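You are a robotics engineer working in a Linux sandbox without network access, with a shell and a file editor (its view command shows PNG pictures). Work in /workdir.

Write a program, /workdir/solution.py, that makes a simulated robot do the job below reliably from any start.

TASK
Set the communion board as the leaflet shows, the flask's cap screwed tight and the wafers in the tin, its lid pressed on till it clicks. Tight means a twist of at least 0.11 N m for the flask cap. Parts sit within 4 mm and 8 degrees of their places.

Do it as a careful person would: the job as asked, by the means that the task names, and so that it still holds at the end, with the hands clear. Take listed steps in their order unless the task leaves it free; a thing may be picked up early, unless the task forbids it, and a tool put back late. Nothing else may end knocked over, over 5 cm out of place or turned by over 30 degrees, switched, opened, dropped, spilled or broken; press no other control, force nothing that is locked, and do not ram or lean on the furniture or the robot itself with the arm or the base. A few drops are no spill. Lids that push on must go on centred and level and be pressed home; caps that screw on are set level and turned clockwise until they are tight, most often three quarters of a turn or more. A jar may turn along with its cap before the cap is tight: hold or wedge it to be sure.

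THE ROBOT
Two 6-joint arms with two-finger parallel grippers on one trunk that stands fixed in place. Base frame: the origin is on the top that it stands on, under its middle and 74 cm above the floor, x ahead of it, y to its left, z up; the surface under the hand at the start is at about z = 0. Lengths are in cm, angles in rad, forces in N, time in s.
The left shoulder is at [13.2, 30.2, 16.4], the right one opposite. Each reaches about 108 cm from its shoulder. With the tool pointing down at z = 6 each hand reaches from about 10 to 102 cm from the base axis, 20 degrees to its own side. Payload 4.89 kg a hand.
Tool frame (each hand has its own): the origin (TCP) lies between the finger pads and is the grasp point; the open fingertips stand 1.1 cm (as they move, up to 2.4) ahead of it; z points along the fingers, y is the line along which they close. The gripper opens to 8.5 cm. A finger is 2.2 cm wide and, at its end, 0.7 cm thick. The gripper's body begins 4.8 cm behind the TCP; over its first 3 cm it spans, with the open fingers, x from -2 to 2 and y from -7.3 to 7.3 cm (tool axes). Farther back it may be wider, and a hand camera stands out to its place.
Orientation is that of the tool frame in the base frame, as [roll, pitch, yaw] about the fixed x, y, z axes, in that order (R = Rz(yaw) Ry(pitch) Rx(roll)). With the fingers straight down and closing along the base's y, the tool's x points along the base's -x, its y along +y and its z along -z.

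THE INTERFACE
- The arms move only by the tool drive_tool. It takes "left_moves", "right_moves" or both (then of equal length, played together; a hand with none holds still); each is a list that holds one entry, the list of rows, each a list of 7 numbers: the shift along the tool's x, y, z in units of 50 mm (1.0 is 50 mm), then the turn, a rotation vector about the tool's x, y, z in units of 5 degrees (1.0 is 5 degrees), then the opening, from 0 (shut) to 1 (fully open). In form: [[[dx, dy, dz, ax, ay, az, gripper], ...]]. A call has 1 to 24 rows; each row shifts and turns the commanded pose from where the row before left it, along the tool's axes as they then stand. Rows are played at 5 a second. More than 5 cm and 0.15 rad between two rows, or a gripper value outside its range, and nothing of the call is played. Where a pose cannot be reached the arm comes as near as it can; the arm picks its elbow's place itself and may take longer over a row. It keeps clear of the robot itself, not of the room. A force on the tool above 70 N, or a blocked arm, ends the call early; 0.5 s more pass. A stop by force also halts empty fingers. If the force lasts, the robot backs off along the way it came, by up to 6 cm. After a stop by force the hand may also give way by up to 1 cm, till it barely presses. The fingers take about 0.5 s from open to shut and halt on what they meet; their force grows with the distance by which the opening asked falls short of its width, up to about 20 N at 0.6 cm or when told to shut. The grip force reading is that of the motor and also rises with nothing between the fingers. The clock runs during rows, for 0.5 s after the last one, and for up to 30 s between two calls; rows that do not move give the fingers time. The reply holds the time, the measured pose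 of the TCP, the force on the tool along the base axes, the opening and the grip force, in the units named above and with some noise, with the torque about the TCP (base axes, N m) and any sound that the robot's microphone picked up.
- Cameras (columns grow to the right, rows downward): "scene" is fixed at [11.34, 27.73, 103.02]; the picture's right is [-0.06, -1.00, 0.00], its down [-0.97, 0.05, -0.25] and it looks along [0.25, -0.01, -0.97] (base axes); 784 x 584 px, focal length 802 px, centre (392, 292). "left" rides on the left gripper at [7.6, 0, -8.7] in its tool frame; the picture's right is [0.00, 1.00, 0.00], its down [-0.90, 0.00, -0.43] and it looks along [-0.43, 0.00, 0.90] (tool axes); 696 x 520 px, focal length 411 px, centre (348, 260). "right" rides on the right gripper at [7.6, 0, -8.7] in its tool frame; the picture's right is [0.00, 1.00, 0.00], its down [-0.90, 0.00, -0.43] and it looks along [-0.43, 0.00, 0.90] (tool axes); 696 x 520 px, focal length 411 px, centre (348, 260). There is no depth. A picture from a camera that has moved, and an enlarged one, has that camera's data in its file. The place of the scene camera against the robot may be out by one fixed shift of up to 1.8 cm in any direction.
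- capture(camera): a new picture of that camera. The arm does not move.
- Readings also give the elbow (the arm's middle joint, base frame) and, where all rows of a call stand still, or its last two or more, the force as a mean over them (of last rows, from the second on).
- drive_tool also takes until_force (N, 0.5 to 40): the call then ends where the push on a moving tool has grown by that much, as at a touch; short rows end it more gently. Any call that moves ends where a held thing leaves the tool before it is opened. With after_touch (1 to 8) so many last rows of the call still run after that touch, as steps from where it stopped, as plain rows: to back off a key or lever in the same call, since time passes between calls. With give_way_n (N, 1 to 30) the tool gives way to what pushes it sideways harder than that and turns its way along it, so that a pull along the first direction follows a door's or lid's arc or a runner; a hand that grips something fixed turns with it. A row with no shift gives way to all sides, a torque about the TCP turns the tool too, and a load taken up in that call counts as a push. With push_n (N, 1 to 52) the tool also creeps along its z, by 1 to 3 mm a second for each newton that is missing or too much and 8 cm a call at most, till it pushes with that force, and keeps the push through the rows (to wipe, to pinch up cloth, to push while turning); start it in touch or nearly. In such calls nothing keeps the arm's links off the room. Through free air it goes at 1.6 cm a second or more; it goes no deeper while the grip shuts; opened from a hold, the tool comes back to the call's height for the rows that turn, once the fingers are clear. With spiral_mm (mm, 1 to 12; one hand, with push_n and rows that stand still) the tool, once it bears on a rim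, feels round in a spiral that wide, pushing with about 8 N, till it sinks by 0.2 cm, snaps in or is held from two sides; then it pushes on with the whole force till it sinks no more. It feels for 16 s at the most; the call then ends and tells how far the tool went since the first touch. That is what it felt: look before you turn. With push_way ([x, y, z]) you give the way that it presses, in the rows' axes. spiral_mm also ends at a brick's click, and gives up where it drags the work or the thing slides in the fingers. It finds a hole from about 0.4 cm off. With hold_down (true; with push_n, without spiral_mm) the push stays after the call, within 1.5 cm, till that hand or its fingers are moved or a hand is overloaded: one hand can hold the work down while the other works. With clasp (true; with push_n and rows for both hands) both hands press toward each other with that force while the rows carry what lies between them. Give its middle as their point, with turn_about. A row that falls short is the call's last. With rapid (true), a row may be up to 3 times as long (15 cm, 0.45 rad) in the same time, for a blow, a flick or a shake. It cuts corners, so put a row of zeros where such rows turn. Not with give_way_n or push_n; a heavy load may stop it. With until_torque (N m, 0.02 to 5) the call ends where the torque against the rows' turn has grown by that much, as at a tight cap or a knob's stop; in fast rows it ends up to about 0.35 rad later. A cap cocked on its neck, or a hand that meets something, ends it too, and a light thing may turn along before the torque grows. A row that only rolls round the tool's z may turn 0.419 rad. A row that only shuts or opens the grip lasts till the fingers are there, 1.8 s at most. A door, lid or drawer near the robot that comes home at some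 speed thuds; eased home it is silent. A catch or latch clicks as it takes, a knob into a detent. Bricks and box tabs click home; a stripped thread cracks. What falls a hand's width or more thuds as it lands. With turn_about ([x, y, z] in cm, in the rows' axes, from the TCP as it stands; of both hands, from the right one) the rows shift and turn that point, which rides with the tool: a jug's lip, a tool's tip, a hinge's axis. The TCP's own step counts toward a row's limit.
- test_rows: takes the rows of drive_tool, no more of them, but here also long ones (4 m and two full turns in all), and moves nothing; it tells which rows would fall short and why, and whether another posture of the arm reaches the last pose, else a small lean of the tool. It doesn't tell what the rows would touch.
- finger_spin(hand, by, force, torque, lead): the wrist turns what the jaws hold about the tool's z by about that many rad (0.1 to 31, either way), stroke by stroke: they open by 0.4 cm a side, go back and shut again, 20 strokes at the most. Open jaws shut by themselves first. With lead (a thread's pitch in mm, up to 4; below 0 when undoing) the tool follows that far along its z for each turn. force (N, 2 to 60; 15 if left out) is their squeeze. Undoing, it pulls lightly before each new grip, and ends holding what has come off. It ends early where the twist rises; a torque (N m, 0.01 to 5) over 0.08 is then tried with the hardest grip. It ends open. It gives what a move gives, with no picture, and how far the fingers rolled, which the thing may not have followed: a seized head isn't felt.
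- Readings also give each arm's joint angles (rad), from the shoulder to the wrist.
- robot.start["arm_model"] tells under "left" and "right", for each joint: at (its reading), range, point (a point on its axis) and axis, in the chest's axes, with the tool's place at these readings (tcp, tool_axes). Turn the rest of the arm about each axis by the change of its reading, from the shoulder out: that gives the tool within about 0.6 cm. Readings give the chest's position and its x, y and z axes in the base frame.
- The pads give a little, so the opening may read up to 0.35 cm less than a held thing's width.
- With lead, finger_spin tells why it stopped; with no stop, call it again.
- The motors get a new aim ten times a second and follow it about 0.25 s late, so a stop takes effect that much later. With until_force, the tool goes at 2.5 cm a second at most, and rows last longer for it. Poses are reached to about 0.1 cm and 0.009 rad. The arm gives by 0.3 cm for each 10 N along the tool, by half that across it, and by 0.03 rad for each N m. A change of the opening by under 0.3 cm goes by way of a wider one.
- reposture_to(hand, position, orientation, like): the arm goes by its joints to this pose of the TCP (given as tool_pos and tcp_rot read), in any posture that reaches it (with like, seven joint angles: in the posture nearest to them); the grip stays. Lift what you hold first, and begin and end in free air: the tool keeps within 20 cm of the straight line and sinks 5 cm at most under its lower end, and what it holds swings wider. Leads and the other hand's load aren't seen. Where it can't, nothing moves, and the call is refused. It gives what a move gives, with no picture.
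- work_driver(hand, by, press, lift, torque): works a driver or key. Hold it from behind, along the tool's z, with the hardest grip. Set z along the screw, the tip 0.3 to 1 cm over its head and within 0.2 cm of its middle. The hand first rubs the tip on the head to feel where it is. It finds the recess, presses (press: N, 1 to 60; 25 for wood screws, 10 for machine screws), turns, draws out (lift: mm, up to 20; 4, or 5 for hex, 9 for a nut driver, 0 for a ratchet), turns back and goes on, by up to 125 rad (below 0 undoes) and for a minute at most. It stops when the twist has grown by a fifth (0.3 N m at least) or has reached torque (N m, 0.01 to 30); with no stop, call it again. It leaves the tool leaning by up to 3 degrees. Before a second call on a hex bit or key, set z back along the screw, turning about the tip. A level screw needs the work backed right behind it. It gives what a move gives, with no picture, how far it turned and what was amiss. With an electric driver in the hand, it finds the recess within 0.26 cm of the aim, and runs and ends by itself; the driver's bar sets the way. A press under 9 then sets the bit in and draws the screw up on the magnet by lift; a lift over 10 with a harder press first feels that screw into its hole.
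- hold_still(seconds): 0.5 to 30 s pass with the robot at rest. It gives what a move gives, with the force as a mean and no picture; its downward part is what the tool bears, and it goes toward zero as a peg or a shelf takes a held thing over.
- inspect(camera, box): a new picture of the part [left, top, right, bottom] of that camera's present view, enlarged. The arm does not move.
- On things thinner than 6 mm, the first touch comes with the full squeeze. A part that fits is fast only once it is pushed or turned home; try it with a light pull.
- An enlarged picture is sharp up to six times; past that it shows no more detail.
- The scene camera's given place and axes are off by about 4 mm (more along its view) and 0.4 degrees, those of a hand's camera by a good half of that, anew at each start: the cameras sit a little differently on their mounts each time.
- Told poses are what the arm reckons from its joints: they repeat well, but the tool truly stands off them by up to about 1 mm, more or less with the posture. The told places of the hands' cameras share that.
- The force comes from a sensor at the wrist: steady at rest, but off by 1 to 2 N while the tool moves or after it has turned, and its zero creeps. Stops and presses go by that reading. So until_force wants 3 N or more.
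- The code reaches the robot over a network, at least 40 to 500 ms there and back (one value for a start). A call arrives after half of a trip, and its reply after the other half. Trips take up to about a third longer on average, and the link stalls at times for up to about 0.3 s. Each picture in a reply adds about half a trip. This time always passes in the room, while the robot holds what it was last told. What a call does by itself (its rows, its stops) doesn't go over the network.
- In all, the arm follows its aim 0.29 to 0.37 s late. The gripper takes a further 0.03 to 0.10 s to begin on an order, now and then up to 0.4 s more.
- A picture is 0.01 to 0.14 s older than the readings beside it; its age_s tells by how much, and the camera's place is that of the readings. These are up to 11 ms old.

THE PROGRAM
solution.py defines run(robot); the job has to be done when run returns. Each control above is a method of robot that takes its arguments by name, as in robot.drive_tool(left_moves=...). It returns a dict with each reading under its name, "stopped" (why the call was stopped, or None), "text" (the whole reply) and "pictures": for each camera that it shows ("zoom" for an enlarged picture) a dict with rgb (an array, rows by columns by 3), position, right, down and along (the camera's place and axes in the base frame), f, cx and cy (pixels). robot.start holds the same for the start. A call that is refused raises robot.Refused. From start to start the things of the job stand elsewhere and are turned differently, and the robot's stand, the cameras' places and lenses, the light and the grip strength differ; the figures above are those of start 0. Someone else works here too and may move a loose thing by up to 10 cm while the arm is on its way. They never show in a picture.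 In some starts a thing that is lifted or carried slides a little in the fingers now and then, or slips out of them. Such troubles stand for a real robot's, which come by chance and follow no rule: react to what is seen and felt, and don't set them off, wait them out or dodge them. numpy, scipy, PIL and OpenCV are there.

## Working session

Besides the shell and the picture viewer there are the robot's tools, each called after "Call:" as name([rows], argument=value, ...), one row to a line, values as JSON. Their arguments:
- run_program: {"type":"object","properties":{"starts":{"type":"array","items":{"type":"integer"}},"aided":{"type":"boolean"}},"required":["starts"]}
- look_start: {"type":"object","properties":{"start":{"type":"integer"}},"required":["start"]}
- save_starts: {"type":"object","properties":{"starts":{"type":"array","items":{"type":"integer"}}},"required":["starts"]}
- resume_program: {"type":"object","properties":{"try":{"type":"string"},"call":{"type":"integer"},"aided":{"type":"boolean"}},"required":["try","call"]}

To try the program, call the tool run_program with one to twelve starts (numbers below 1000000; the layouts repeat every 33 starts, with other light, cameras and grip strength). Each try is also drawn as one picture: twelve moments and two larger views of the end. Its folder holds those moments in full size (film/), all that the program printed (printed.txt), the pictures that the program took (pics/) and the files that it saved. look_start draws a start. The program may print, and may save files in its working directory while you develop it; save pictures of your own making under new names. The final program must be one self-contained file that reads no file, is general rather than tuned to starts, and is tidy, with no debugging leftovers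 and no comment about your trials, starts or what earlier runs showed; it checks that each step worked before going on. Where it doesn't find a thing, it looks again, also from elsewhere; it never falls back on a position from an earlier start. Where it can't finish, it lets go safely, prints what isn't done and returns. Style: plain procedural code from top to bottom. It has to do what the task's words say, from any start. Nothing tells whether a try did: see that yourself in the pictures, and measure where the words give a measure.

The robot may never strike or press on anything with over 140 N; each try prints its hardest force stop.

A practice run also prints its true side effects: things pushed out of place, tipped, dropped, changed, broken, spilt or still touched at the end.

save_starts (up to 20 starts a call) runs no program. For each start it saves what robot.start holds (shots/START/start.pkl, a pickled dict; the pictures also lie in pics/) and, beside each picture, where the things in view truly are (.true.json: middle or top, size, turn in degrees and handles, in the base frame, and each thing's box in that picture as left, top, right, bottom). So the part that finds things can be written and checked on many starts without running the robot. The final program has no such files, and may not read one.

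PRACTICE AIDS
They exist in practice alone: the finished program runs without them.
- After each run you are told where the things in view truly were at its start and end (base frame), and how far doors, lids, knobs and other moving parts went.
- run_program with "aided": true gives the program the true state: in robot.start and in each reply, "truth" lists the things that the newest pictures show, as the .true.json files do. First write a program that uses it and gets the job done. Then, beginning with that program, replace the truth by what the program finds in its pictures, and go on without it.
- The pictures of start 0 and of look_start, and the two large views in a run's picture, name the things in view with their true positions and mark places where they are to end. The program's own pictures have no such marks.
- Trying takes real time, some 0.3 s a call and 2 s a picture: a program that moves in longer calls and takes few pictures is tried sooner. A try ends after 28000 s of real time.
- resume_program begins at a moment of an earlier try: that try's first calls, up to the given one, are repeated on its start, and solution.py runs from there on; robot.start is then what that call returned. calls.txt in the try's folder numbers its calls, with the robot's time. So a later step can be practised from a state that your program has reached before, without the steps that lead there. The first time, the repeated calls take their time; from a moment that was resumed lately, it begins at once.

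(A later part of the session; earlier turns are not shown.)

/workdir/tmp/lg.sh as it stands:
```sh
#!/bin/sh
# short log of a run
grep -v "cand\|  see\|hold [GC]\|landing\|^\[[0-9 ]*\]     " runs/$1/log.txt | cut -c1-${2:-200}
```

Call:
run_program(starts=[2073,2074,2075,2076,2077,2078,2080,2081,2083,2089,2087,2093])

```text
start 2073: the program ran to its end; ended at 837 s after 439 calls; force stops 0; side effects: none; picture: runs/048_start2073/film.png
truly, at the start (base frame, cm): communion board middle [30.0, 14.5, 1.2], turned -90.0 degrees; communion cup middle [17.5, 31.9, 1.9], turned 57.0 degrees; communion cup middle [46.6, 10.4, 1.9], turned 132.0 degrees; communion cup middle [47.9, -3.0, 1.9], turned 49.0 degrees; communion cup middle [42.0, 1.4, 1.9], turned 26.0 degrees; juice flask middle [40.9, 28.5, 3.9], turned -178.0 degrees; bread tin middle [27.8, 41.4, 1.5], turned 82.0 degrees; wafer pack middle [17.7, 22.2, 1.7], turned 127.0 degrees; footed plate middle [42.2, 49.0, 1.7], turned -16.0 degrees; brass cross middle [48.0, 24.4, 5.3], turned 134.0 degrees; flask cap middle [28.1, 49.2, 0.8], turned 51.0 degrees; tin lid middle [39.8, 35.9, 0.9], turned -141.0 degrees; bible stand leaflet middle [45.4, 81.0, 13.3], turned -90.0 degrees; notched side middle [24.1, 88.0, 7.6], turned -90.0 degrees; ink cartridge middle [41.5, -7.2, 5.0], turned -90.0 degrees; oak plinth middle [21.5, 69.0, 2.2], turned -90.0 degrees
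truly, at the end (base frame, cm): communion board middle [30.0, 14.5, 1.2], turned -90.0 degrees; communion cup middle [25.8, 6.1, 2.7], turned -95.0 degrees; communion cup middle [25.8, 22.8, 2.7], turned 131.0 degrees; communion cup middle [25.8, 11.7, 2.7], turned 92.0 degrees; communion cup middle [25.8, 17.3, 2.7], turned -35.0 degrees; juice flask middle [33.0, 23.8, 4.7], turned 49.0 degrees; bread tin middle [33.0, 5.7, 2.3], turned 68.0 degrees; footed plate middle [33.0, 13.0, 2.5], turned -46.0 degrees; brass cross middle [33.0, 18.7, 6.1], turned -90.0 degrees; flask cap middle [33.0, 23.8, 8.2], turned 159.0 degrees; tin lid middle [33.0, 5.7, 4.1], turned -159.0 degrees
The board is set.

start 2074: the program ran to its end; ended at 698 s after 472 calls; force stops 0; side effects: none; picture: runs/048_start2074/film.png
truly, at the start (base frame, cm): communion board middle [24.7, 8.2, 1.2], turned 176.0 degrees; communion cup middle [46.8, 51.7, 1.9], turned -27.0 degrees; communion cup middle [26.1, 26.7, 1.9], turned 104.0 degrees; communion cup middle [42.5, 7.3, 1.9], turned 18.0 degrees; communion cup middle [35.6, 20.9, 1.9], turned 34.0 degrees; juice flask middle [34.1, 27.2, 3.9], turned -60.0 degrees; bread tin middle [18.7, 23.7, 1.5], turned -51.0 degrees; wafer pack middle [41.2, 34.5, 1.7], turned 177.0 degrees; footed plate middle [36.5, 42.4, 1.7], turned -66.0 degrees; brass cross middle [45.1, 17.2, 5.3], turned 16.0 degrees; flask cap middle [35.5, 54.1, 0.8], turned -110.0 degrees; marker leaflet middle [61.9, -18.0, 13.3], turned -90.0 degrees; ink cartridge middle [41.5, -7.2, 5.0], turned -90.0 degrees; ink cartridge middle [41.5, -12.8, 5.0], turned -90.0 degrees; communion leaflet middle [61.9, 25.5, 13.3], turned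 -90.0 degrees; cartridge block middle [41.5, -10.0, 1.4], turned -90.0 degrees
truly, at the end (base frame, cm): communion board middle [24.7, 8.2, 1.2], turned 176.0 degrees; communion cup middle [16.6, 13.0, 2.7], turned -135.0 degrees; communion cup middle [33.2, 11.8, 2.7], turned -2.0 degrees; communion cup middle [22.2, 12.5, 2.7], turned 134.0 degrees; communion cup middle [27.7, 12.2, 2.7], turned -13.0 degrees; juice flask middle [33.7, 4.6, 4.7], turned 148.0 degrees; footed plate middle [22.9, 5.3, 2.5], turned -84.0 degrees; brass cross middle [28.7, 4.9, 6.1], turned -4.0 degrees; flask cap middle [33.7, 4.6, 8.2], turned 118.0 degrees; tin lid middle [15.7, 5.8, 4.1], turned -163.0 degrees
The board is set.

start 2075: the program ran to its end; ended at 767 s after 495 calls; force stops 0; side effects: none; picture: runs/048_start2075/film.png
truly, at the start (base frame, cm): communion board middle [22.3, 11.3, 1.2], turned -84.0 degrees; communion cup middle [18.4, 42.7, 1.9], turned -48.0 degrees; communion cup middle [34.1, 18.9, 1.9], turned 152.0 degrees; communion cup middle [41.9, -6.0, 1.9], turned -170.0 degrees; communion cup middle [41.7, 21.5, 1.9], turned 132.0 degrees; juice flask middle [43.4, 0.5, 3.9], turned 77.0 degrees; bread tin middle [6.8, 25.0, 1.5], turned 164.0 degrees; wafer pack middle [24.7, 35.0, 1.7], turned 96.0 degrees; footed plate middle [38.9, 47.8, 1.7], turned 68.0 degrees; brass cross middle [28.9, 28.8, 5.3], turned 157.0 degrees; flask cap middle [35.9, 26.3, 0.8], turned -134.0 degrees; tin lid middle [38.4, 34.7, 0.9], turned 131.0 degrees; ink cartridge middle [36.5, -12.2, 5.0], turned -90.0 degrees; communion leaflet middle [56.9, 20.5, 13.3], turned -90.0 degrees; oak plinth middle [16.5, 64.0, 2.2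], turned -90.0 degrees; bible stand leaflet middle [40.4, 76.0, 13.3], turned -90.0 degrees
truly, at the end (base frame, cm): communion board middle [22.4, 11.3, 1.2], turned -84.0 degrees; communion cup middle [19.1, 2.5, 2.7], turned -42.0 degrees; communion cup middle [17.3, 19.1, 2.7], turned -159.0 degrees; communion cup middle [18.5, 7.9, 2.7], turned -135.0 degrees; communion cup middle [17.9, 13.5, 2.7], turned 124.0 degrees; juice flask middle [24.4, 20.7, 4.7], turned 2.0 degrees; bread tin middle [26.2, 2.9, 2.3], turned 48.0 degrees; wafer pack middle [26.2, 2.8, 2.9], turned 101.0 degrees; footed plate middle [25.5, 10.0, 2.5], turned -44.0 degrees; brass cross middle [24.9, 15.7, 6.1], turned -84.0 degrees; flask cap middle [24.4, 20.7, 8.2], turned 55.0 degrees; tin lid middle [26.2, 2.9, 4.1], turned 108.0 degrees
Setback: the board is not to be seen.
The board is set.

start 2076: the program ran to its end; ended at 745 s after 413 calls; force stops 0; side effects: none; picture: runs/048_start2076/film.png
truly, at the start (base frame, cm): communion board middle [23.4, 12.2, 1.2], turned -178.0 degrees; communion cup middle [48.0, 15.6, 1.9], turned -173.0 degrees; communion cup middle [48.7, -5.7, 1.9], turned -179.0 degrees; communion cup middle [41.9, 4.2, 1.9], turned -62.0 degrees; communion cup middle [45.3, 23.6, 1.9], turned 123.0 degrees; juice flask middle [35.6, 27.5, 3.9], turned 29.0 degrees; bread tin middle [44.6, 40.0, 1.5], turned 152.0 degrees; wafer pack middle [31.8, 39.1, 1.7], turned 41.0 degrees; footed plate middle [15.7, 25.8, 1.7], turned -11.0 degrees; brass cross middle [28.7, 50.5, 5.3], turned -177.0 degrees; flask cap middle [47.6, 29.4, 0.8], turned -92.0 degrees; tin lid middle [22.4, 36.7, 0.9], turned 50.0 degrees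; bible stand leaflet middle [45.4, 81.0, 13.3], turned -90.0 degrees; notched side middle [24.1, 88.0, 7.6], turned -90.0 degrees; marker leaflet middle [61.9, -18.0, 13.3], turned -90.0 degrees; ink cartridge middle [41.5, -7.2, 5.0], turned -90.0 degrees
truly, at the end (base frame, cm): communion board middle [23.5, 12.2, 1.2], turned -178.0 degrees; communion cup middle [20.5, 16.4, 2.7], turned 158.0 degrees; communion cup middle [14.9, 16.2, 2.7], turned -133.0 degrees; communion cup middle [31.7, 16.6, 2.7], turned -15.0 degrees; communion cup middle [26.2, 16.5, 2.7], turned 142.0 degrees; juice flask middle [32.8, 9.5, 4.7], turned -154.0 degrees; footed plate middle [22.0, 9.2, 2.5], turned 21.0 degrees; brass cross middle [27.7, 9.4, 6.1], turned -178.0 degrees; flask cap middle [32.8, 9.5, 8.2], turned 15.0 degrees; tin lid middle [14.8, 9.1, 4.1], turned 51.0 degrees
The board is set.

start 2077: the program ran to its end; ended at 878 s after 473 calls; force stops 0; side effects: none; picture: runs/048_start2077/film.png
truly, at the start (base frame, cm): communion board middle [18.7, 19.9, 1.2], turned -8.0 degrees; communion cup middle [39.2, 4.5, 1.9], turned -111.0 degrees; communion cup middle [40.7, 14.7, 1.9], turned -68.0 degrees; communion cup middle [28.8, 7.8, 1.9], turned -67.0 degrees; communion cup middle [27.2, -0.4, 1.9], turned -67.0 degrees; juice flask middle [38.6, 21.0, 3.9], turned -90.0 degrees; bread tin middle [25.1, 35.0, 1.5], turned 106.0 degrees; wafer pack middle [38.0, 26.8, 1.7], turned 71.0 degrees; footed plate middle [37.4, 35.8, 1.7], turned 13.0 degrees; brass cross middle [31.1, 45.9, 5.3], turned -138.0 degrees; flask cap middle [45.3, 7.4, 0.8], turned -83.0 degrees; tin lid middle [40.1, 46.0, 0.9], turned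 126.0 degrees; notched side middle [24.1, 83.0, 7.6], turned -90.0 degrees; bible stand leaflet middle [45.4, 76.0, 13.3], turned -90.0 degrees; ink cartridge middle [41.5, -12.2, 5.0], turned -90.0 degrees; notched side middle [24.1, 89.0, 7.6], turned -90.0 degrees
truly, at the end (base frame, cm): communion board middle [18.8, 19.9, 1.2], turned -8.0 degrees; communion cup middle [21.0, 15.3, 2.7], turned -89.0 degrees; communion cup middle [9.9, 16.8, 2.7], turned -2.0 degrees; communion cup middle [15.4, 16.0, 2.7], turned -14.0 degrees; communion cup middle [26.4, 14.6, 2.7], turned -121.0 degrees; juice flask middle [10.1, 24.2, 4.7], turned 44.0 degrees; bread tin middle [27.9, 21.6, 2.3], turned -157.0 degrees; wafer pack middle [27.8, 21.7, 2.9], turned 81.0 degrees; footed plate middle [20.8, 22.6, 2.5], turned 20.0 degrees; brass cross middle [15.1, 23.4, 6.1], turned -8.0 degrees; tin lid middle [27.9, 21.6, 4.1], turned 118.0 degrees
The board is set.

start 2078: the program ran to its end; ended at 665 s after 421 calls; force stops 0; side effects: none; picture: runs/048_start2078/film.png
truly, at the start (base frame, cm): communion board middle [31.7, 13.3, 1.2], turned -95.0 degrees; communion cup middle [33.1, 46.1, 1.9], turned -92.0 degrees; communion cup middle [17.1, 22.6, 1.9], turned 108.0 degrees; communion cup middle [45.9, 19.4, 1.9], turned -80.0 degrees; communion cup middle [46.7, 5.6, 1.9], turned 110.0 degrees; juice flask middle [34.4, 30.5, 3.9], turned -127.0 degrees; bread tin middle [43.1, 34.2, 1.5], turned 150.0 degrees; wafer pack middle [22.7, 47.3, 1.7], turned 100.0 degrees; footed plate middle [44.3, 45.4, 1.7], turned -149.0 degrees; brass cross middle [35.0, 40.2, 5.3], turned 48.0 degrees; flask cap middle [25.9, 32.0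, 0.8], turned 99.0 degrees; tin lid middle [20.3, 39.9, 0.9], turned 151.0 degrees; bible stand leaflet middle [45.4, 81.0, 13.3], turned -90.0 degrees; notched side middle [24.1, 88.0, 7.6], turned -90.0 degrees; notched side middle [24.1, 94.0, 7.6], turned -90.0 degrees; oak plinth middle [21.5, 69.0, 2.2], turned -90.0 degrees
truly, at the end (base frame, cm): communion board middle [31.7, 13.3, 1.2], turned -95.0 degrees; communion cup middle [26.9, 5.3, 2.7], turned 67.0 degrees; communion cup middle [28.3, 22.0, 2.7], turned 133.0 degrees; communion cup middle [27.7, 16.4, 2.7], turned -42.0 degrees; communion cup middle [27.2, 10.8, 2.7], turned 153.0 degrees; juice flask middle [35.5, 22.2, 4.7], turned 48.0 degrees; bread tin middle [33.9, 4.3, 2.3], turned 68.0 degrees; wafer pack middle [33.9, 4.4, 2.9], turned -114.0 degrees; footed plate middle [34.5, 11.4, 2.5], turned -123.0 degrees; brass cross middle [35.1, 17.2, 6.1], turned 85.0 degrees; flask cap middle [35.5, 22.2, 8.2], turned -90.0 degrees; tin lid middle [33.9, 4.3, 4.2], turned -50.0 degrees
The board is set.

start 2080: the program ran to its end; ended at 902 s after 483 calls; force stops 0; side effects: none; picture: runs/048_start2080/film.png
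truly, at the start (base frame, cm): communion board middle [30.0, 14.5, 1.2], turned -90.0 degrees; communion cup middle [42.6, 32.3, 1.9], turned -173.0 degrees; communion cup middle [43.0, 25.3, 1.9], turned 116.0 degrees; communion cup middle [40.6, 17.2, 1.9], turned -65.0 degrees; communion cup middle [42.7, 2.5, 1.9], turned -85.0 degrees; juice flask middle [43.2, 47.3, 3.9], turned 151.0 degrees; bread tin middle [13.5, 17.8, 1.5], turned -137.0 degrees; wafer pack middle [47.5, 53.9, 1.7], turned 5.0 degrees; footed plate middle [30.3, 41.4, 1.7], turned -26.0 degrees; brass cross middle [25.3, 33.4, 5.3], turned -158.0 degrees; flask cap middle [34.5, 52.7, 0.8], turned -116.0 degrees; tin lid middle [19.5, 47.1, 0.9], turned 89.0 degrees; ink cartridge middle [41.5, -7.2, 5.0], turned -90.0 degrees; ink cartridge middle [41.5, -12.8, 5.0], turned -90.0 degrees; cartridge block middle [41.5, -10.0, 1.4], turned -90.0 degrees; marker leaflet middle [61.9, -18.0, 13.3], turned -90.0 degrees
truly, at the end (base frame, cm): communion board middle [30.0, 14.5, 1.2], turned -90.0 degrees; communion cup middle [25.8, 17.3, 2.7], turned -172.0 degrees; communion cup middle [25.8, 11.7, 2.7], turned 130.0 degrees; communion cup middle [25.9, 6.2, 2.7], turned -36.0 degrees; communion cup middle [25.8, 22.8, 2.7], turned -10.0 degrees; juice flask middle [33.1, 23.7, 4.7], turned 39.0 degrees; bread tin middle [33.0, 5.8, 2.3], turned -63.0 degrees; footed plate middle [33.0, 12.9, 2.5], turned -101.0 degrees; brass cross middle [33.0, 18.7, 6.1], turned 90.0 degrees; flask cap middle [33.1, 23.7, 8.2], turned 128.0 degrees; tin lid middle [33.0, 5.8, 4.1], turned -165.0 degrees
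Setback: the cap did not show where last seen.
The board is set.

start 2081: the program ran to its end; ended at 966 s after 567 calls; force stops 0; side effects: none; picture: runs/048_start2081/film.png
truly, at the start (base frame, cm): communion board middle [30.2, 17.0, 1.2], turned -92.0 degrees; communion cup middle [47.3, 28.6, 1.9], turned 111.0 degrees; communion cup middle [43.4, 18.0, 1.9], turned -62.0 degrees; communion cup middle [44.6, 9.7, 1.9], turned -42.0 degrees; communion cup middle [42.7, 2.8, 1.9], turned -160.0 degrees; juice flask middle [32.9, 37.0, 3.9], turned 139.0 degrees; bread tin middle [44.2, 36.5, 1.5], turned 142.0 degrees; wafer pack middle [22.9, 52.1, 1.7], turned -34.0 degrees; footed plate middle [43.2, 45.1, 1.7], turned 104.0 degrees; brass cross middle [18.1, 31.5, 5.3], turned -83.0 degrees; flask cap middle [15.5, 19.0, 0.8], turned 144.0 degrees; tin lid middle [20.1, 44.3, 0.9], turned 123.0 degrees; ink cartridge middle [41.5, -7.2, 5.0], turned -90.0 degrees; ink cartridge middle [41.5, -12.8, 5.0], turned -90.0 degrees; cartridge block middle [41.5, -10.0, 1.4], turned -90.0 degrees; communion leaflet middle [61.9, 25.5, 13.3], turned -90.0 degrees
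truly, at the end (base frame, cm): communion board middle [30.2, 17.0, 1.2], turned -92.0 degrees; communion cup middle [25.8, 8.9, 2.7], turned -11.0 degrees; communion cup middle [26.2, 19.9, 2.7], turned -18.0 degrees; communion cup middle [25.9, 14.3, 2.7], turned -103.0 degrees; communion cup middle [26.3, 25.5, 2.7], turned -176.0 degrees; juice flask middle [33.6, 26.1, 4.7], turned 49.0 degrees; bread tin middle [32.9, 8.1, 2.3], turned 94.0 degrees; wafer pack middle [33.1, 8.1, 2.9], turned 68.0 degrees; footed plate middle [33.2, 15.3, 2.5], turned 59.0 degrees; brass cross middle [33.4, 21.2, 6.1], turned -92.0 degrees; flask cap middle [33.6, 26.1, 8.2], turned 77.0 degrees; tin lid middle [15.3, 41.0, 0.9], turned 123.0 degrees
Setback: the lid did not show where last seen.
Setback: no hand can get at the lid.
Setback: no hand can get at the lid.
Setback: no hand can get at the lid.
Setback: no hand can get at the lid.
Setback: no hand can get at the lid.
Setback: no hand can get at the lid.
Not done: lid.

start 2083: the program ran to its end; ended at 799 s after 483 calls; force stops 0; side effects: none; picture: runs/048_start2083/film.png
truly, at the start (base frame, cm): communion board middle [31.0, 16.0, 1.2], turned -88.0 degrees; communion cup middle [54.4, 53.2, 1.9], turned 58.0 degrees; communion cup middle [28.6, 33.5, 1.9], turned 74.0 degrees; communion cup middle [46.9, 9.6, 1.9], turned -11.0 degrees; communion cup middle [44.1, 21.9, 1.9], turned -63.0 degrees; juice flask middle [42.9, 30.5, 3.9], turned -164.0 degrees; wafer pack middle [47.3, 15.0, 1.7], turned 97.0 degrees; footed plate middle [37.7, 43.4, 1.7], turned 145.0 degrees; brass cross middle [24.1, 43.1, 5.3], turned -15.0 degrees; tin lid middle [17.4, 14.8, 0.9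], turned 78.0 degrees; ink cartridge middle [41.5, -7.2, 5.0], turned -90.0 degrees; ink cartridge middle [41.5, -12.8, 5.0], turned -90.0 degrees; cartridge block middle [41.5, -10.0, 1.4], turned -90.0 degrees; marker leaflet middle [61.9, -18.0, 13.3], turned -90.0 degrees; filling stand middle [29.0, -9.0, 1.9], turned -90.0 degrees; marker cap middle [45.5, -22.0, 1.7], turned 90.0 degrees
truly, at the end (base frame, cm): communion board middle [31.0, 16.0, 1.2], turned -88.0 degrees; communion cup middle [26.9, 7.5, 2.7], turned -14.0 degrees; communion cup middle [26.9, 13.2, 2.7], turned -141.0 degrees; communion cup middle [26.7, 18.6, 2.7], turned 35.0 degrees; communion cup middle [26.5, 24.3, 2.7], turned -74.0 degrees; juice flask middle [33.7, 25.4, 4.7], turned 117.0 degrees; bread tin middle [34.2, 7.4, 2.3], turned -129.0 degrees; footed plate middle [34.0, 14.5, 2.5], turned 133.0 degrees; brass cross middle [33.9, 20.3, 6.1], turned 92.0 degrees; flask cap middle [33.7, 25.4, 8.2], turned 29.0 degrees; tin lid middle [34.2, 7.4, 4.1], turned 49.0 degrees
The board is set.

start 2089: the program ran to its end; ended at 725 s after 507 calls; force stops 0; side effects: none; picture: runs/048_start2089/film.png
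truly, at the start (base frame, cm): communion board middle [25.4, 11.0, 1.2], turned -90.0 degrees; communion cup middle [42.4, 46.1, 1.9], turned -102.0 degrees; communion cup middle [37.9, 7.8, 1.9], turned -173.0 degrees; communion cup middle [42.5, -0.9, 1.9], turned -8.0 degrees; juice flask middle [31.7, 45.8, 3.9], turned -48.0 degrees; bread tin middle [30.6, 37.8, 1.5], turned 37.0 degrees; wafer pack middle [22.5, 43.3, 1.7], turned -127.0 degrees; footed plate middle [38.6, 18.1, 1.7], turned 39.0 degrees; brass cross middle [22.9, 36.6, 5.3], turned 26.0 degrees; flask cap middle [36.1, 30.0, 0.8], turned 127.0 degrees; tin lid middle [9.8, 15.5, 0.9], turned 128.0 degrees; communion leaflet middle [56.9, 20.5, 13.3], turned -90.0 degrees; ink cartridge middle [36.5, -12.2, 5.0], turned -90.0 degrees; bible stand leaflet middle [40.4, 76.0, 13.3], turned -90.0 degrees; ink cartridge middle [36.5, -17.8, 5.0], turned -90.0 degrees; cartridge block middle [36.5, -15.0, 1.4], turned -90.0 degrees
truly, at the end (base frame, cm): communion board middle [25.4, 11.0, 1.2], turned -91.0 degrees; communion cup middle [21.2, 8.2, 2.7], turned -58.0 degrees; communion cup middle [21.2, 2.7, 2.7], turned -56.0 degrees; communion cup middle [21.4, 19.4, 2.7], turned -83.0 degrees; communion cup middle [21.2, 13.8, 2.7], turned 54.0 degrees; juice flask middle [28.5, 20.2, 4.7], turned -97.0 degrees; bread tin middle [28.4, 2.2, 2.3], turned 159.0 degrees; footed plate middle [28.5, 9.4, 2.5], turned 8.0 degrees; brass cross middle [28.5, 15.1, 6.1], turned -90.0 degrees; flask cap middle [28.5, 20.2, 8.2], turned 73.0 degrees; tin lid middle [28.4, 2.2, 4.1], turned -18.0 degrees
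Setback: the lid slipped out of the fingers.
The board is set.

start 2087: the program ran to its end; ended at 787 s after 546 calls; force stops 0; side effects: none; picture: runs/048_start2087/film.png
truly, at the start (base frame, cm): communion board middle [21.6, 20.0, 1.2], turned 1.0 degrees; communion cup middle [24.2, 52.5, 1.9], turned 71.0 degrees; communion cup middle [47.7, 30.2, 1.9], turned -125.0 degrees; communion cup middle [39.4, 7.5, 1.9], turned -156.0 degrees; communion cup middle [41.1, 13.6, 1.9], turned 41.0 degrees; juice flask middle [36.4, 32.6, 3.9], turned 172.0 degrees; bread tin middle [18.8, 34.3, 1.5], turned -46.0 degrees; wafer pack middle [17.2, 54.1, 1.7], turned 147.0 degrees; footed plate middle [40.6, 56.9, 1.7], turned 113.0 degrees; brass cross middle [43.5, 37.2, 5.3], turned 4.0 degrees; flask cap middle [39.3, 19.1, 0.8], turned -170.0 degrees; tin lid middle [31.5, 43.9, 0.9], turned -40.0 degrees; ink cartridge middle [41.5, -2.2, 5.0], turned -90.0 degrees; ink cartridge middle [41.5, -7.8, 5.0], turned -90.0 degrees; cartridge block middle [41.5, -5.0, 1.4], turned -90.0 degrees; marker leaflet middle [61.9, -13.0, 13.3], turned -90.0 degrees
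truly, at the end (base frame, cm): communion board middle [21.6, 20.0, 1.2], turned 1.0 degrees; communion cup middle [13.3, 15.7, 2.7], turned 101.0 degrees; communion cup middle [24.5, 16.0, 2.7], turned -109.0 degrees; communion cup middle [30.1, 16.1, 2.7], turned -140.0 degrees; communion cup middle [18.8, 15.8, 2.7], turned 56.0 degrees; juice flask middle [12.3, 22.9, 4.7], turned 82.0 degrees; bread tin middle [30.3, 23.1, 2.3], turned -135.0 degrees; footed plate middle [23.1, 23.0, 2.5], turned 68.0 degrees; brass cross middle [17.4, 23.0, 6.1], turned 1.0 degrees; flask cap middle [12.3, 22.9, 8.2], turned 69.0 degrees; tin lid middle [30.3, 23.1, 4.2], turned -41.0 degrees
The board is set.

start 2093: the program ran to its end; ended at 820 s after 482 calls; force stops 0; side effects: none; picture: runs/048_start2093/film.png
truly, at the start (base frame, cm): communion board middle [20.4, 10.8, 1.2], turned 174.0 degrees; communion cup middle [46.5, 26.2, 1.9], turned -180.0 degrees; communion cup middle [23.2, 23.9, 1.9], turned -137.0 degrees; communion cup middle [44.0, 39.7, 1.9], turned -137.0 degrees; communion cup middle [42.6, 1.2, 1.9], turned -68.0 degrees; juice flask middle [41.1, 12.0, 3.9], turned 86.0 degrees; bread tin middle [33.7, 28.7, 1.5], turned 25.0 degrees; wafer pack middle [41.0, 28.1, 1.7], turned 178.0 degrees; footed plate middle [50.1, 52.5, 1.7], turned 16.0 degrees; brass cross middle [41.4, 49.4, 5.3], turned -75.0 degrees; flask cap middle [14.3, 34.0, 0.8], turned -135.0 degrees; tin lid middle [34.5, 40.9, 0.9], turned -32.0 degrees; bible stand leaflet middle [45.4, 81.0, 13.3], turned -90.0 degrees; notched side middle [24.1, 88.0, 7.6], turned -90.0 degrees; ink cartridge middle [41.5, -7.2, 5.0], turned -90.0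 degrees; notched side middle [24.1, 94.0, 7.6], turned -90.0 degrees
truly, at the end (base frame, cm): communion board middle [20.4, 10.8, 1.2], turned 174.0 degrees; communion cup middle [18.1, 15.3, 2.7], turned 144.0 degrees; communion cup middle [12.6, 15.9, 2.7], turned 54.0 degrees; communion cup middle [29.2, 14.0, 2.7], turned -129.0 degrees; communion cup middle [23.6, 14.7, 2.7], turned -73.0 degrees; juice flask middle [29.3, 6.8, 4.7], turned -105.0 degrees; footed plate middle [18.5, 8.0, 2.5], turned -114.0 degrees; brass cross middle [24.2, 7.3, 6.1], turned -7.0 degrees; flask cap middle [29.3, 6.8, 8.2], turned -28.0 degrees; tin lid middle [11.3, 8.8, 4.1], turned -25.0 degrees
Setback: the tin slipped out of the fingers.
The board is set.
```

```bash
cd /workdir && sh tmp/lg.sh 048_start2081 | head -120; ls runs/048_start2081 runs/048_start2081/pics | head -80
```

```text
[0 0] == survey
[17 27]   route right [40.   30.   31.    3.14  0.  ] None 0.0s
[32 54] calib right [-0.06 -0.07  0.04] [ 0.14 -0.22 -0.  ] [30.2  16.96 -0.02  4.68 -0.  ]
[32 54] stock 10.1s 9 views cap[15.45 18.97 -0.    0.02  0.  ] plate[43.23 45.01 -0.   -0.02 -0.  ] lid[20.1  44.22 -0.   -0.    0.  ] tin[44.25 36.46  0.   -0.01 -0.  ] cross[18.05 31.47  0.    1.74 
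[32 54] == do_step ('flask', (-9.2, 3.0), 0.8, 2.4)
[32 54] plan 0.1s flask[32.97 36.96 -0.    0.04 -0.  ] right cost 1.5 pick [32.97 36.96  4.71  5.27  0.  ] park 0.34 
[64 110] == do_step ('cap', (-9.2, 3.0), 7.4, 8.6)
[64 110] plan 0.4s cap[15.45 18.97 -0.    0.02  0.  ] left cost 9.2 pick [15.73 18.5   2.99  5.25  0.  ] park 0.00 
[81 142] calib left [ 0.03 -0.08  0.2 ] [-0.1  -0.17 -0.08] [30.22 17.05 -0.03  4.68 -0.  ]
[81 142] plan 0.2s cap[15.45 18.97 -0.    0.02  0.  ] left cost 6.6 pick [15.6  18.45  2.99  4.99  0.  ] park 0.00 
[158 282] twist True
[158 282] == do_step ('tin', (8.8, 3.0), 0.8, 2.4)
[158 282] plan 0.2s tin[44.25 36.46  0.   -0.01 -0.  ] left cost 2.2 pick [44.25 36.46  3.41  5.75  0.  ] park 0.00 
[185 320]   hold B tin [-0.1 -0.   0.   0.   0. ] 0.65 gap 5.05
[200 341] == do_step ('wafers', (8.8, 3.0), 1.25, 3.8)
[200 341] plan 0.5s wafers[22.87 52.    0.    0.    0.  ] right cost 8.7 pick [22.99 51.56  4.8   4.98  0.26] park 0.33 
[233 397] == do_step ('lid', (8.8, 3.0), 3.3, 3.8)
[233 397] plan 0.7s lid[20.1  44.22 -0.   -0.    0.  ] right cost 5.4 pick [20.35 44.22  2.56  3.14 -0.26] park 0.32 ASIDE
[238 407] !! SETBACK the lid did not show where last seen
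[238 407] == do_step ('lid', (8.8, 3.0), 3.3, 3.8)
[241 413] stock 0.2s 2 views lid[15.26 40.98  0.    0.03 -0.  ] missing []
[241 413] plan 2.7s cross[18.05 31.47  0.    1.74 -0.  ] left cost 5.2 pick [18.1  31.21  8.17  4.89  0.52] park 0.00 ASIDE
[271 463] plan 4.7s cup[42.85  2.76  0.   -0.02  0.  ] left cost 1.9 pick [42.85  2.76  4.6   5.22  0.  ] park 0.00 ASIDE
[299 507] plan 4.9s cup[44.5   9.77  0.   -0.01 -0.  ] left cost 1.7 pick [44.5   9.77  4.6   5.75  0.  ] park 0.00 ASIDE
[324 548] plan 5.5s cup[43.55 17.97  0.   -0.02  0.  ] left cost 1.0 pick [43.55 17.97  4.6   5.74  0.  ] park 0.00 ASIDE
[348 587] !! SETBACK no hand can get at the lid
[351 595] == do_step ('lid', (8.8, 3.0), 3.3, 3.8)
[354 600] stock 0.2s 2 views missing ['lid']
[358 607] stock 1.1s 3 views lid[15.3  41.    0.   -0.01  0.  ] missing []
[358 607] !! SETBACK no hand can get at the lid
[358 607] == do_step ('lid', (8.8, 3.0), 3.3, 3.8)
[366 628] stock 1.4s 2 views lid[15.33 40.98  0.    0.03  0.  ] missing []
[366 628] !! SETBACK no hand can get at the lid
[366 628] == do_step ('lid', (8.8, 3.0), 3.3, 3.8)
[374 649] stock 1.0s 2 views lid[15.35 40.97  0.    0.02  0.  ] missing []
[374 649] !! SETBACK no hand can get at the lid
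[374 649] == do_step ('lid', (8.8, 3.0), 3.3, 3.8)
[382 671] stock 1.0s 2 views lid[15.37 40.96  0.    0.02  0.  ] missing []
[382 671] !! SETBACK no hand can get at the lid
[382 671] == do_step ('lid', (8.8, 3.0), 3.3, 3.8)
[390 693] stock 1.1s 2 views lid[15.36 40.98  0.    0.01  0.  ] missing []
[390 693] !! SETBACK no hand can get at the lid
[390 693] == do_step ('plate', (1.6, 3.0), 0.8, 2.4)
[398 715] stock 1.1s 2 views lid[15.38 40.97  0.    0.02  0.  ] missing []
[398 715] plan 0.1s plate[43.23 45.01 -0.   -0.02 -0.  ] left cost 2.1 pick [43.23 45.01  3.72  2.08  0.  ] park 0.00 
[427 757] == do_step ('cross', (-4.2, 3.0), 0.8, 2.4)
[427 757] plan 0.1s cross[15.98 22.    0.   -1.18  0.  ] left cost 0.3 pick [15.98 22.    8.25  1.96  0.  ] park 0.00 
[454 794] == do_step ('cup', (-8.4, -4.2), 0.8, 2.4)
[454 794] plan 0.5s cup[16.01  8.04  0.   -2.36  0.  ] left cost 1.5 pick [16.01  8.04  4.6   1.3   0.  ] park 0.00 
[482 835] == do_step ('cup', (-2.8, -4.2), 0.8, 2.4)
[482 835] plan 0.4s cup[43.99  9.98  0.    0.    0.  ] left cost 1.4 pick [43.99  9.98  4.6   2.09  0.  ] park 0.00 
[509 873] == do_step ('cup', (2.8, -4.2), 0.8, 2.4)
[509 873] plan 0.2s cup[44.06  2.04  0.   -1.58  0.  ] left cost 1.7 pick [44.06  2.04  4.6   2.09  0.  ] park 0.00 
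[531 905] == do_step ('cup', (8.4, -4.2), 0.8, 2.4)
[531 905] plan 0.2s cup[47.29 28.62  0.    0.01 -0.  ] left cost 2.2 pick [47.29 28.62  4.6   0.27  0.  ] park 0.00 
[561 949] == check_board
[567 966] peak MB 278 cpu 118 limits (-1, -1) (-1, -1)
runs/048_start2081:
calls.txt
data.pkl
fails.pkl
fault.txt
film
film.png
log.txt
pics
printed.txt
solution.py

runs/048_start2081/pics:
000_left.json
000_left.png
000_right.json
000_right.png
000_scene.json
000_scene.png
007_right.json
007_right.png
010_right.json
010_right.png
014_right.json
014_right.png
018_right.json
018_right.png
021_right.json
021_right.png
026_right.json
026_right.png
030_right.json
030_right.png
036_right.json
036_right.png
041_right.json
041_right.png
049_right.json
049_right.png
059_right.json
059_right.png
067_right.json
067_right.png
072_right.json
072_right.png
081_right.json
081_right.png
093_left.json
093_left.png
098_left.json
098_left.png
103_left.json
103_left.png
106_left.json
106_left.png
116_left.json
116_left.png
124_left.json
124_left.png
128_left.json
128_left.png
136_left.json
136_left.png
195_left.json
195_left.png
201_left.json
201_left.png
208_left.json
208_left.png
212_left.json
212_left.png
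221_left.json
221_left.png
225_left.json
225_left.png
229_left.json
229_left.png
237_left.json
237_left.png
246_right.json
```

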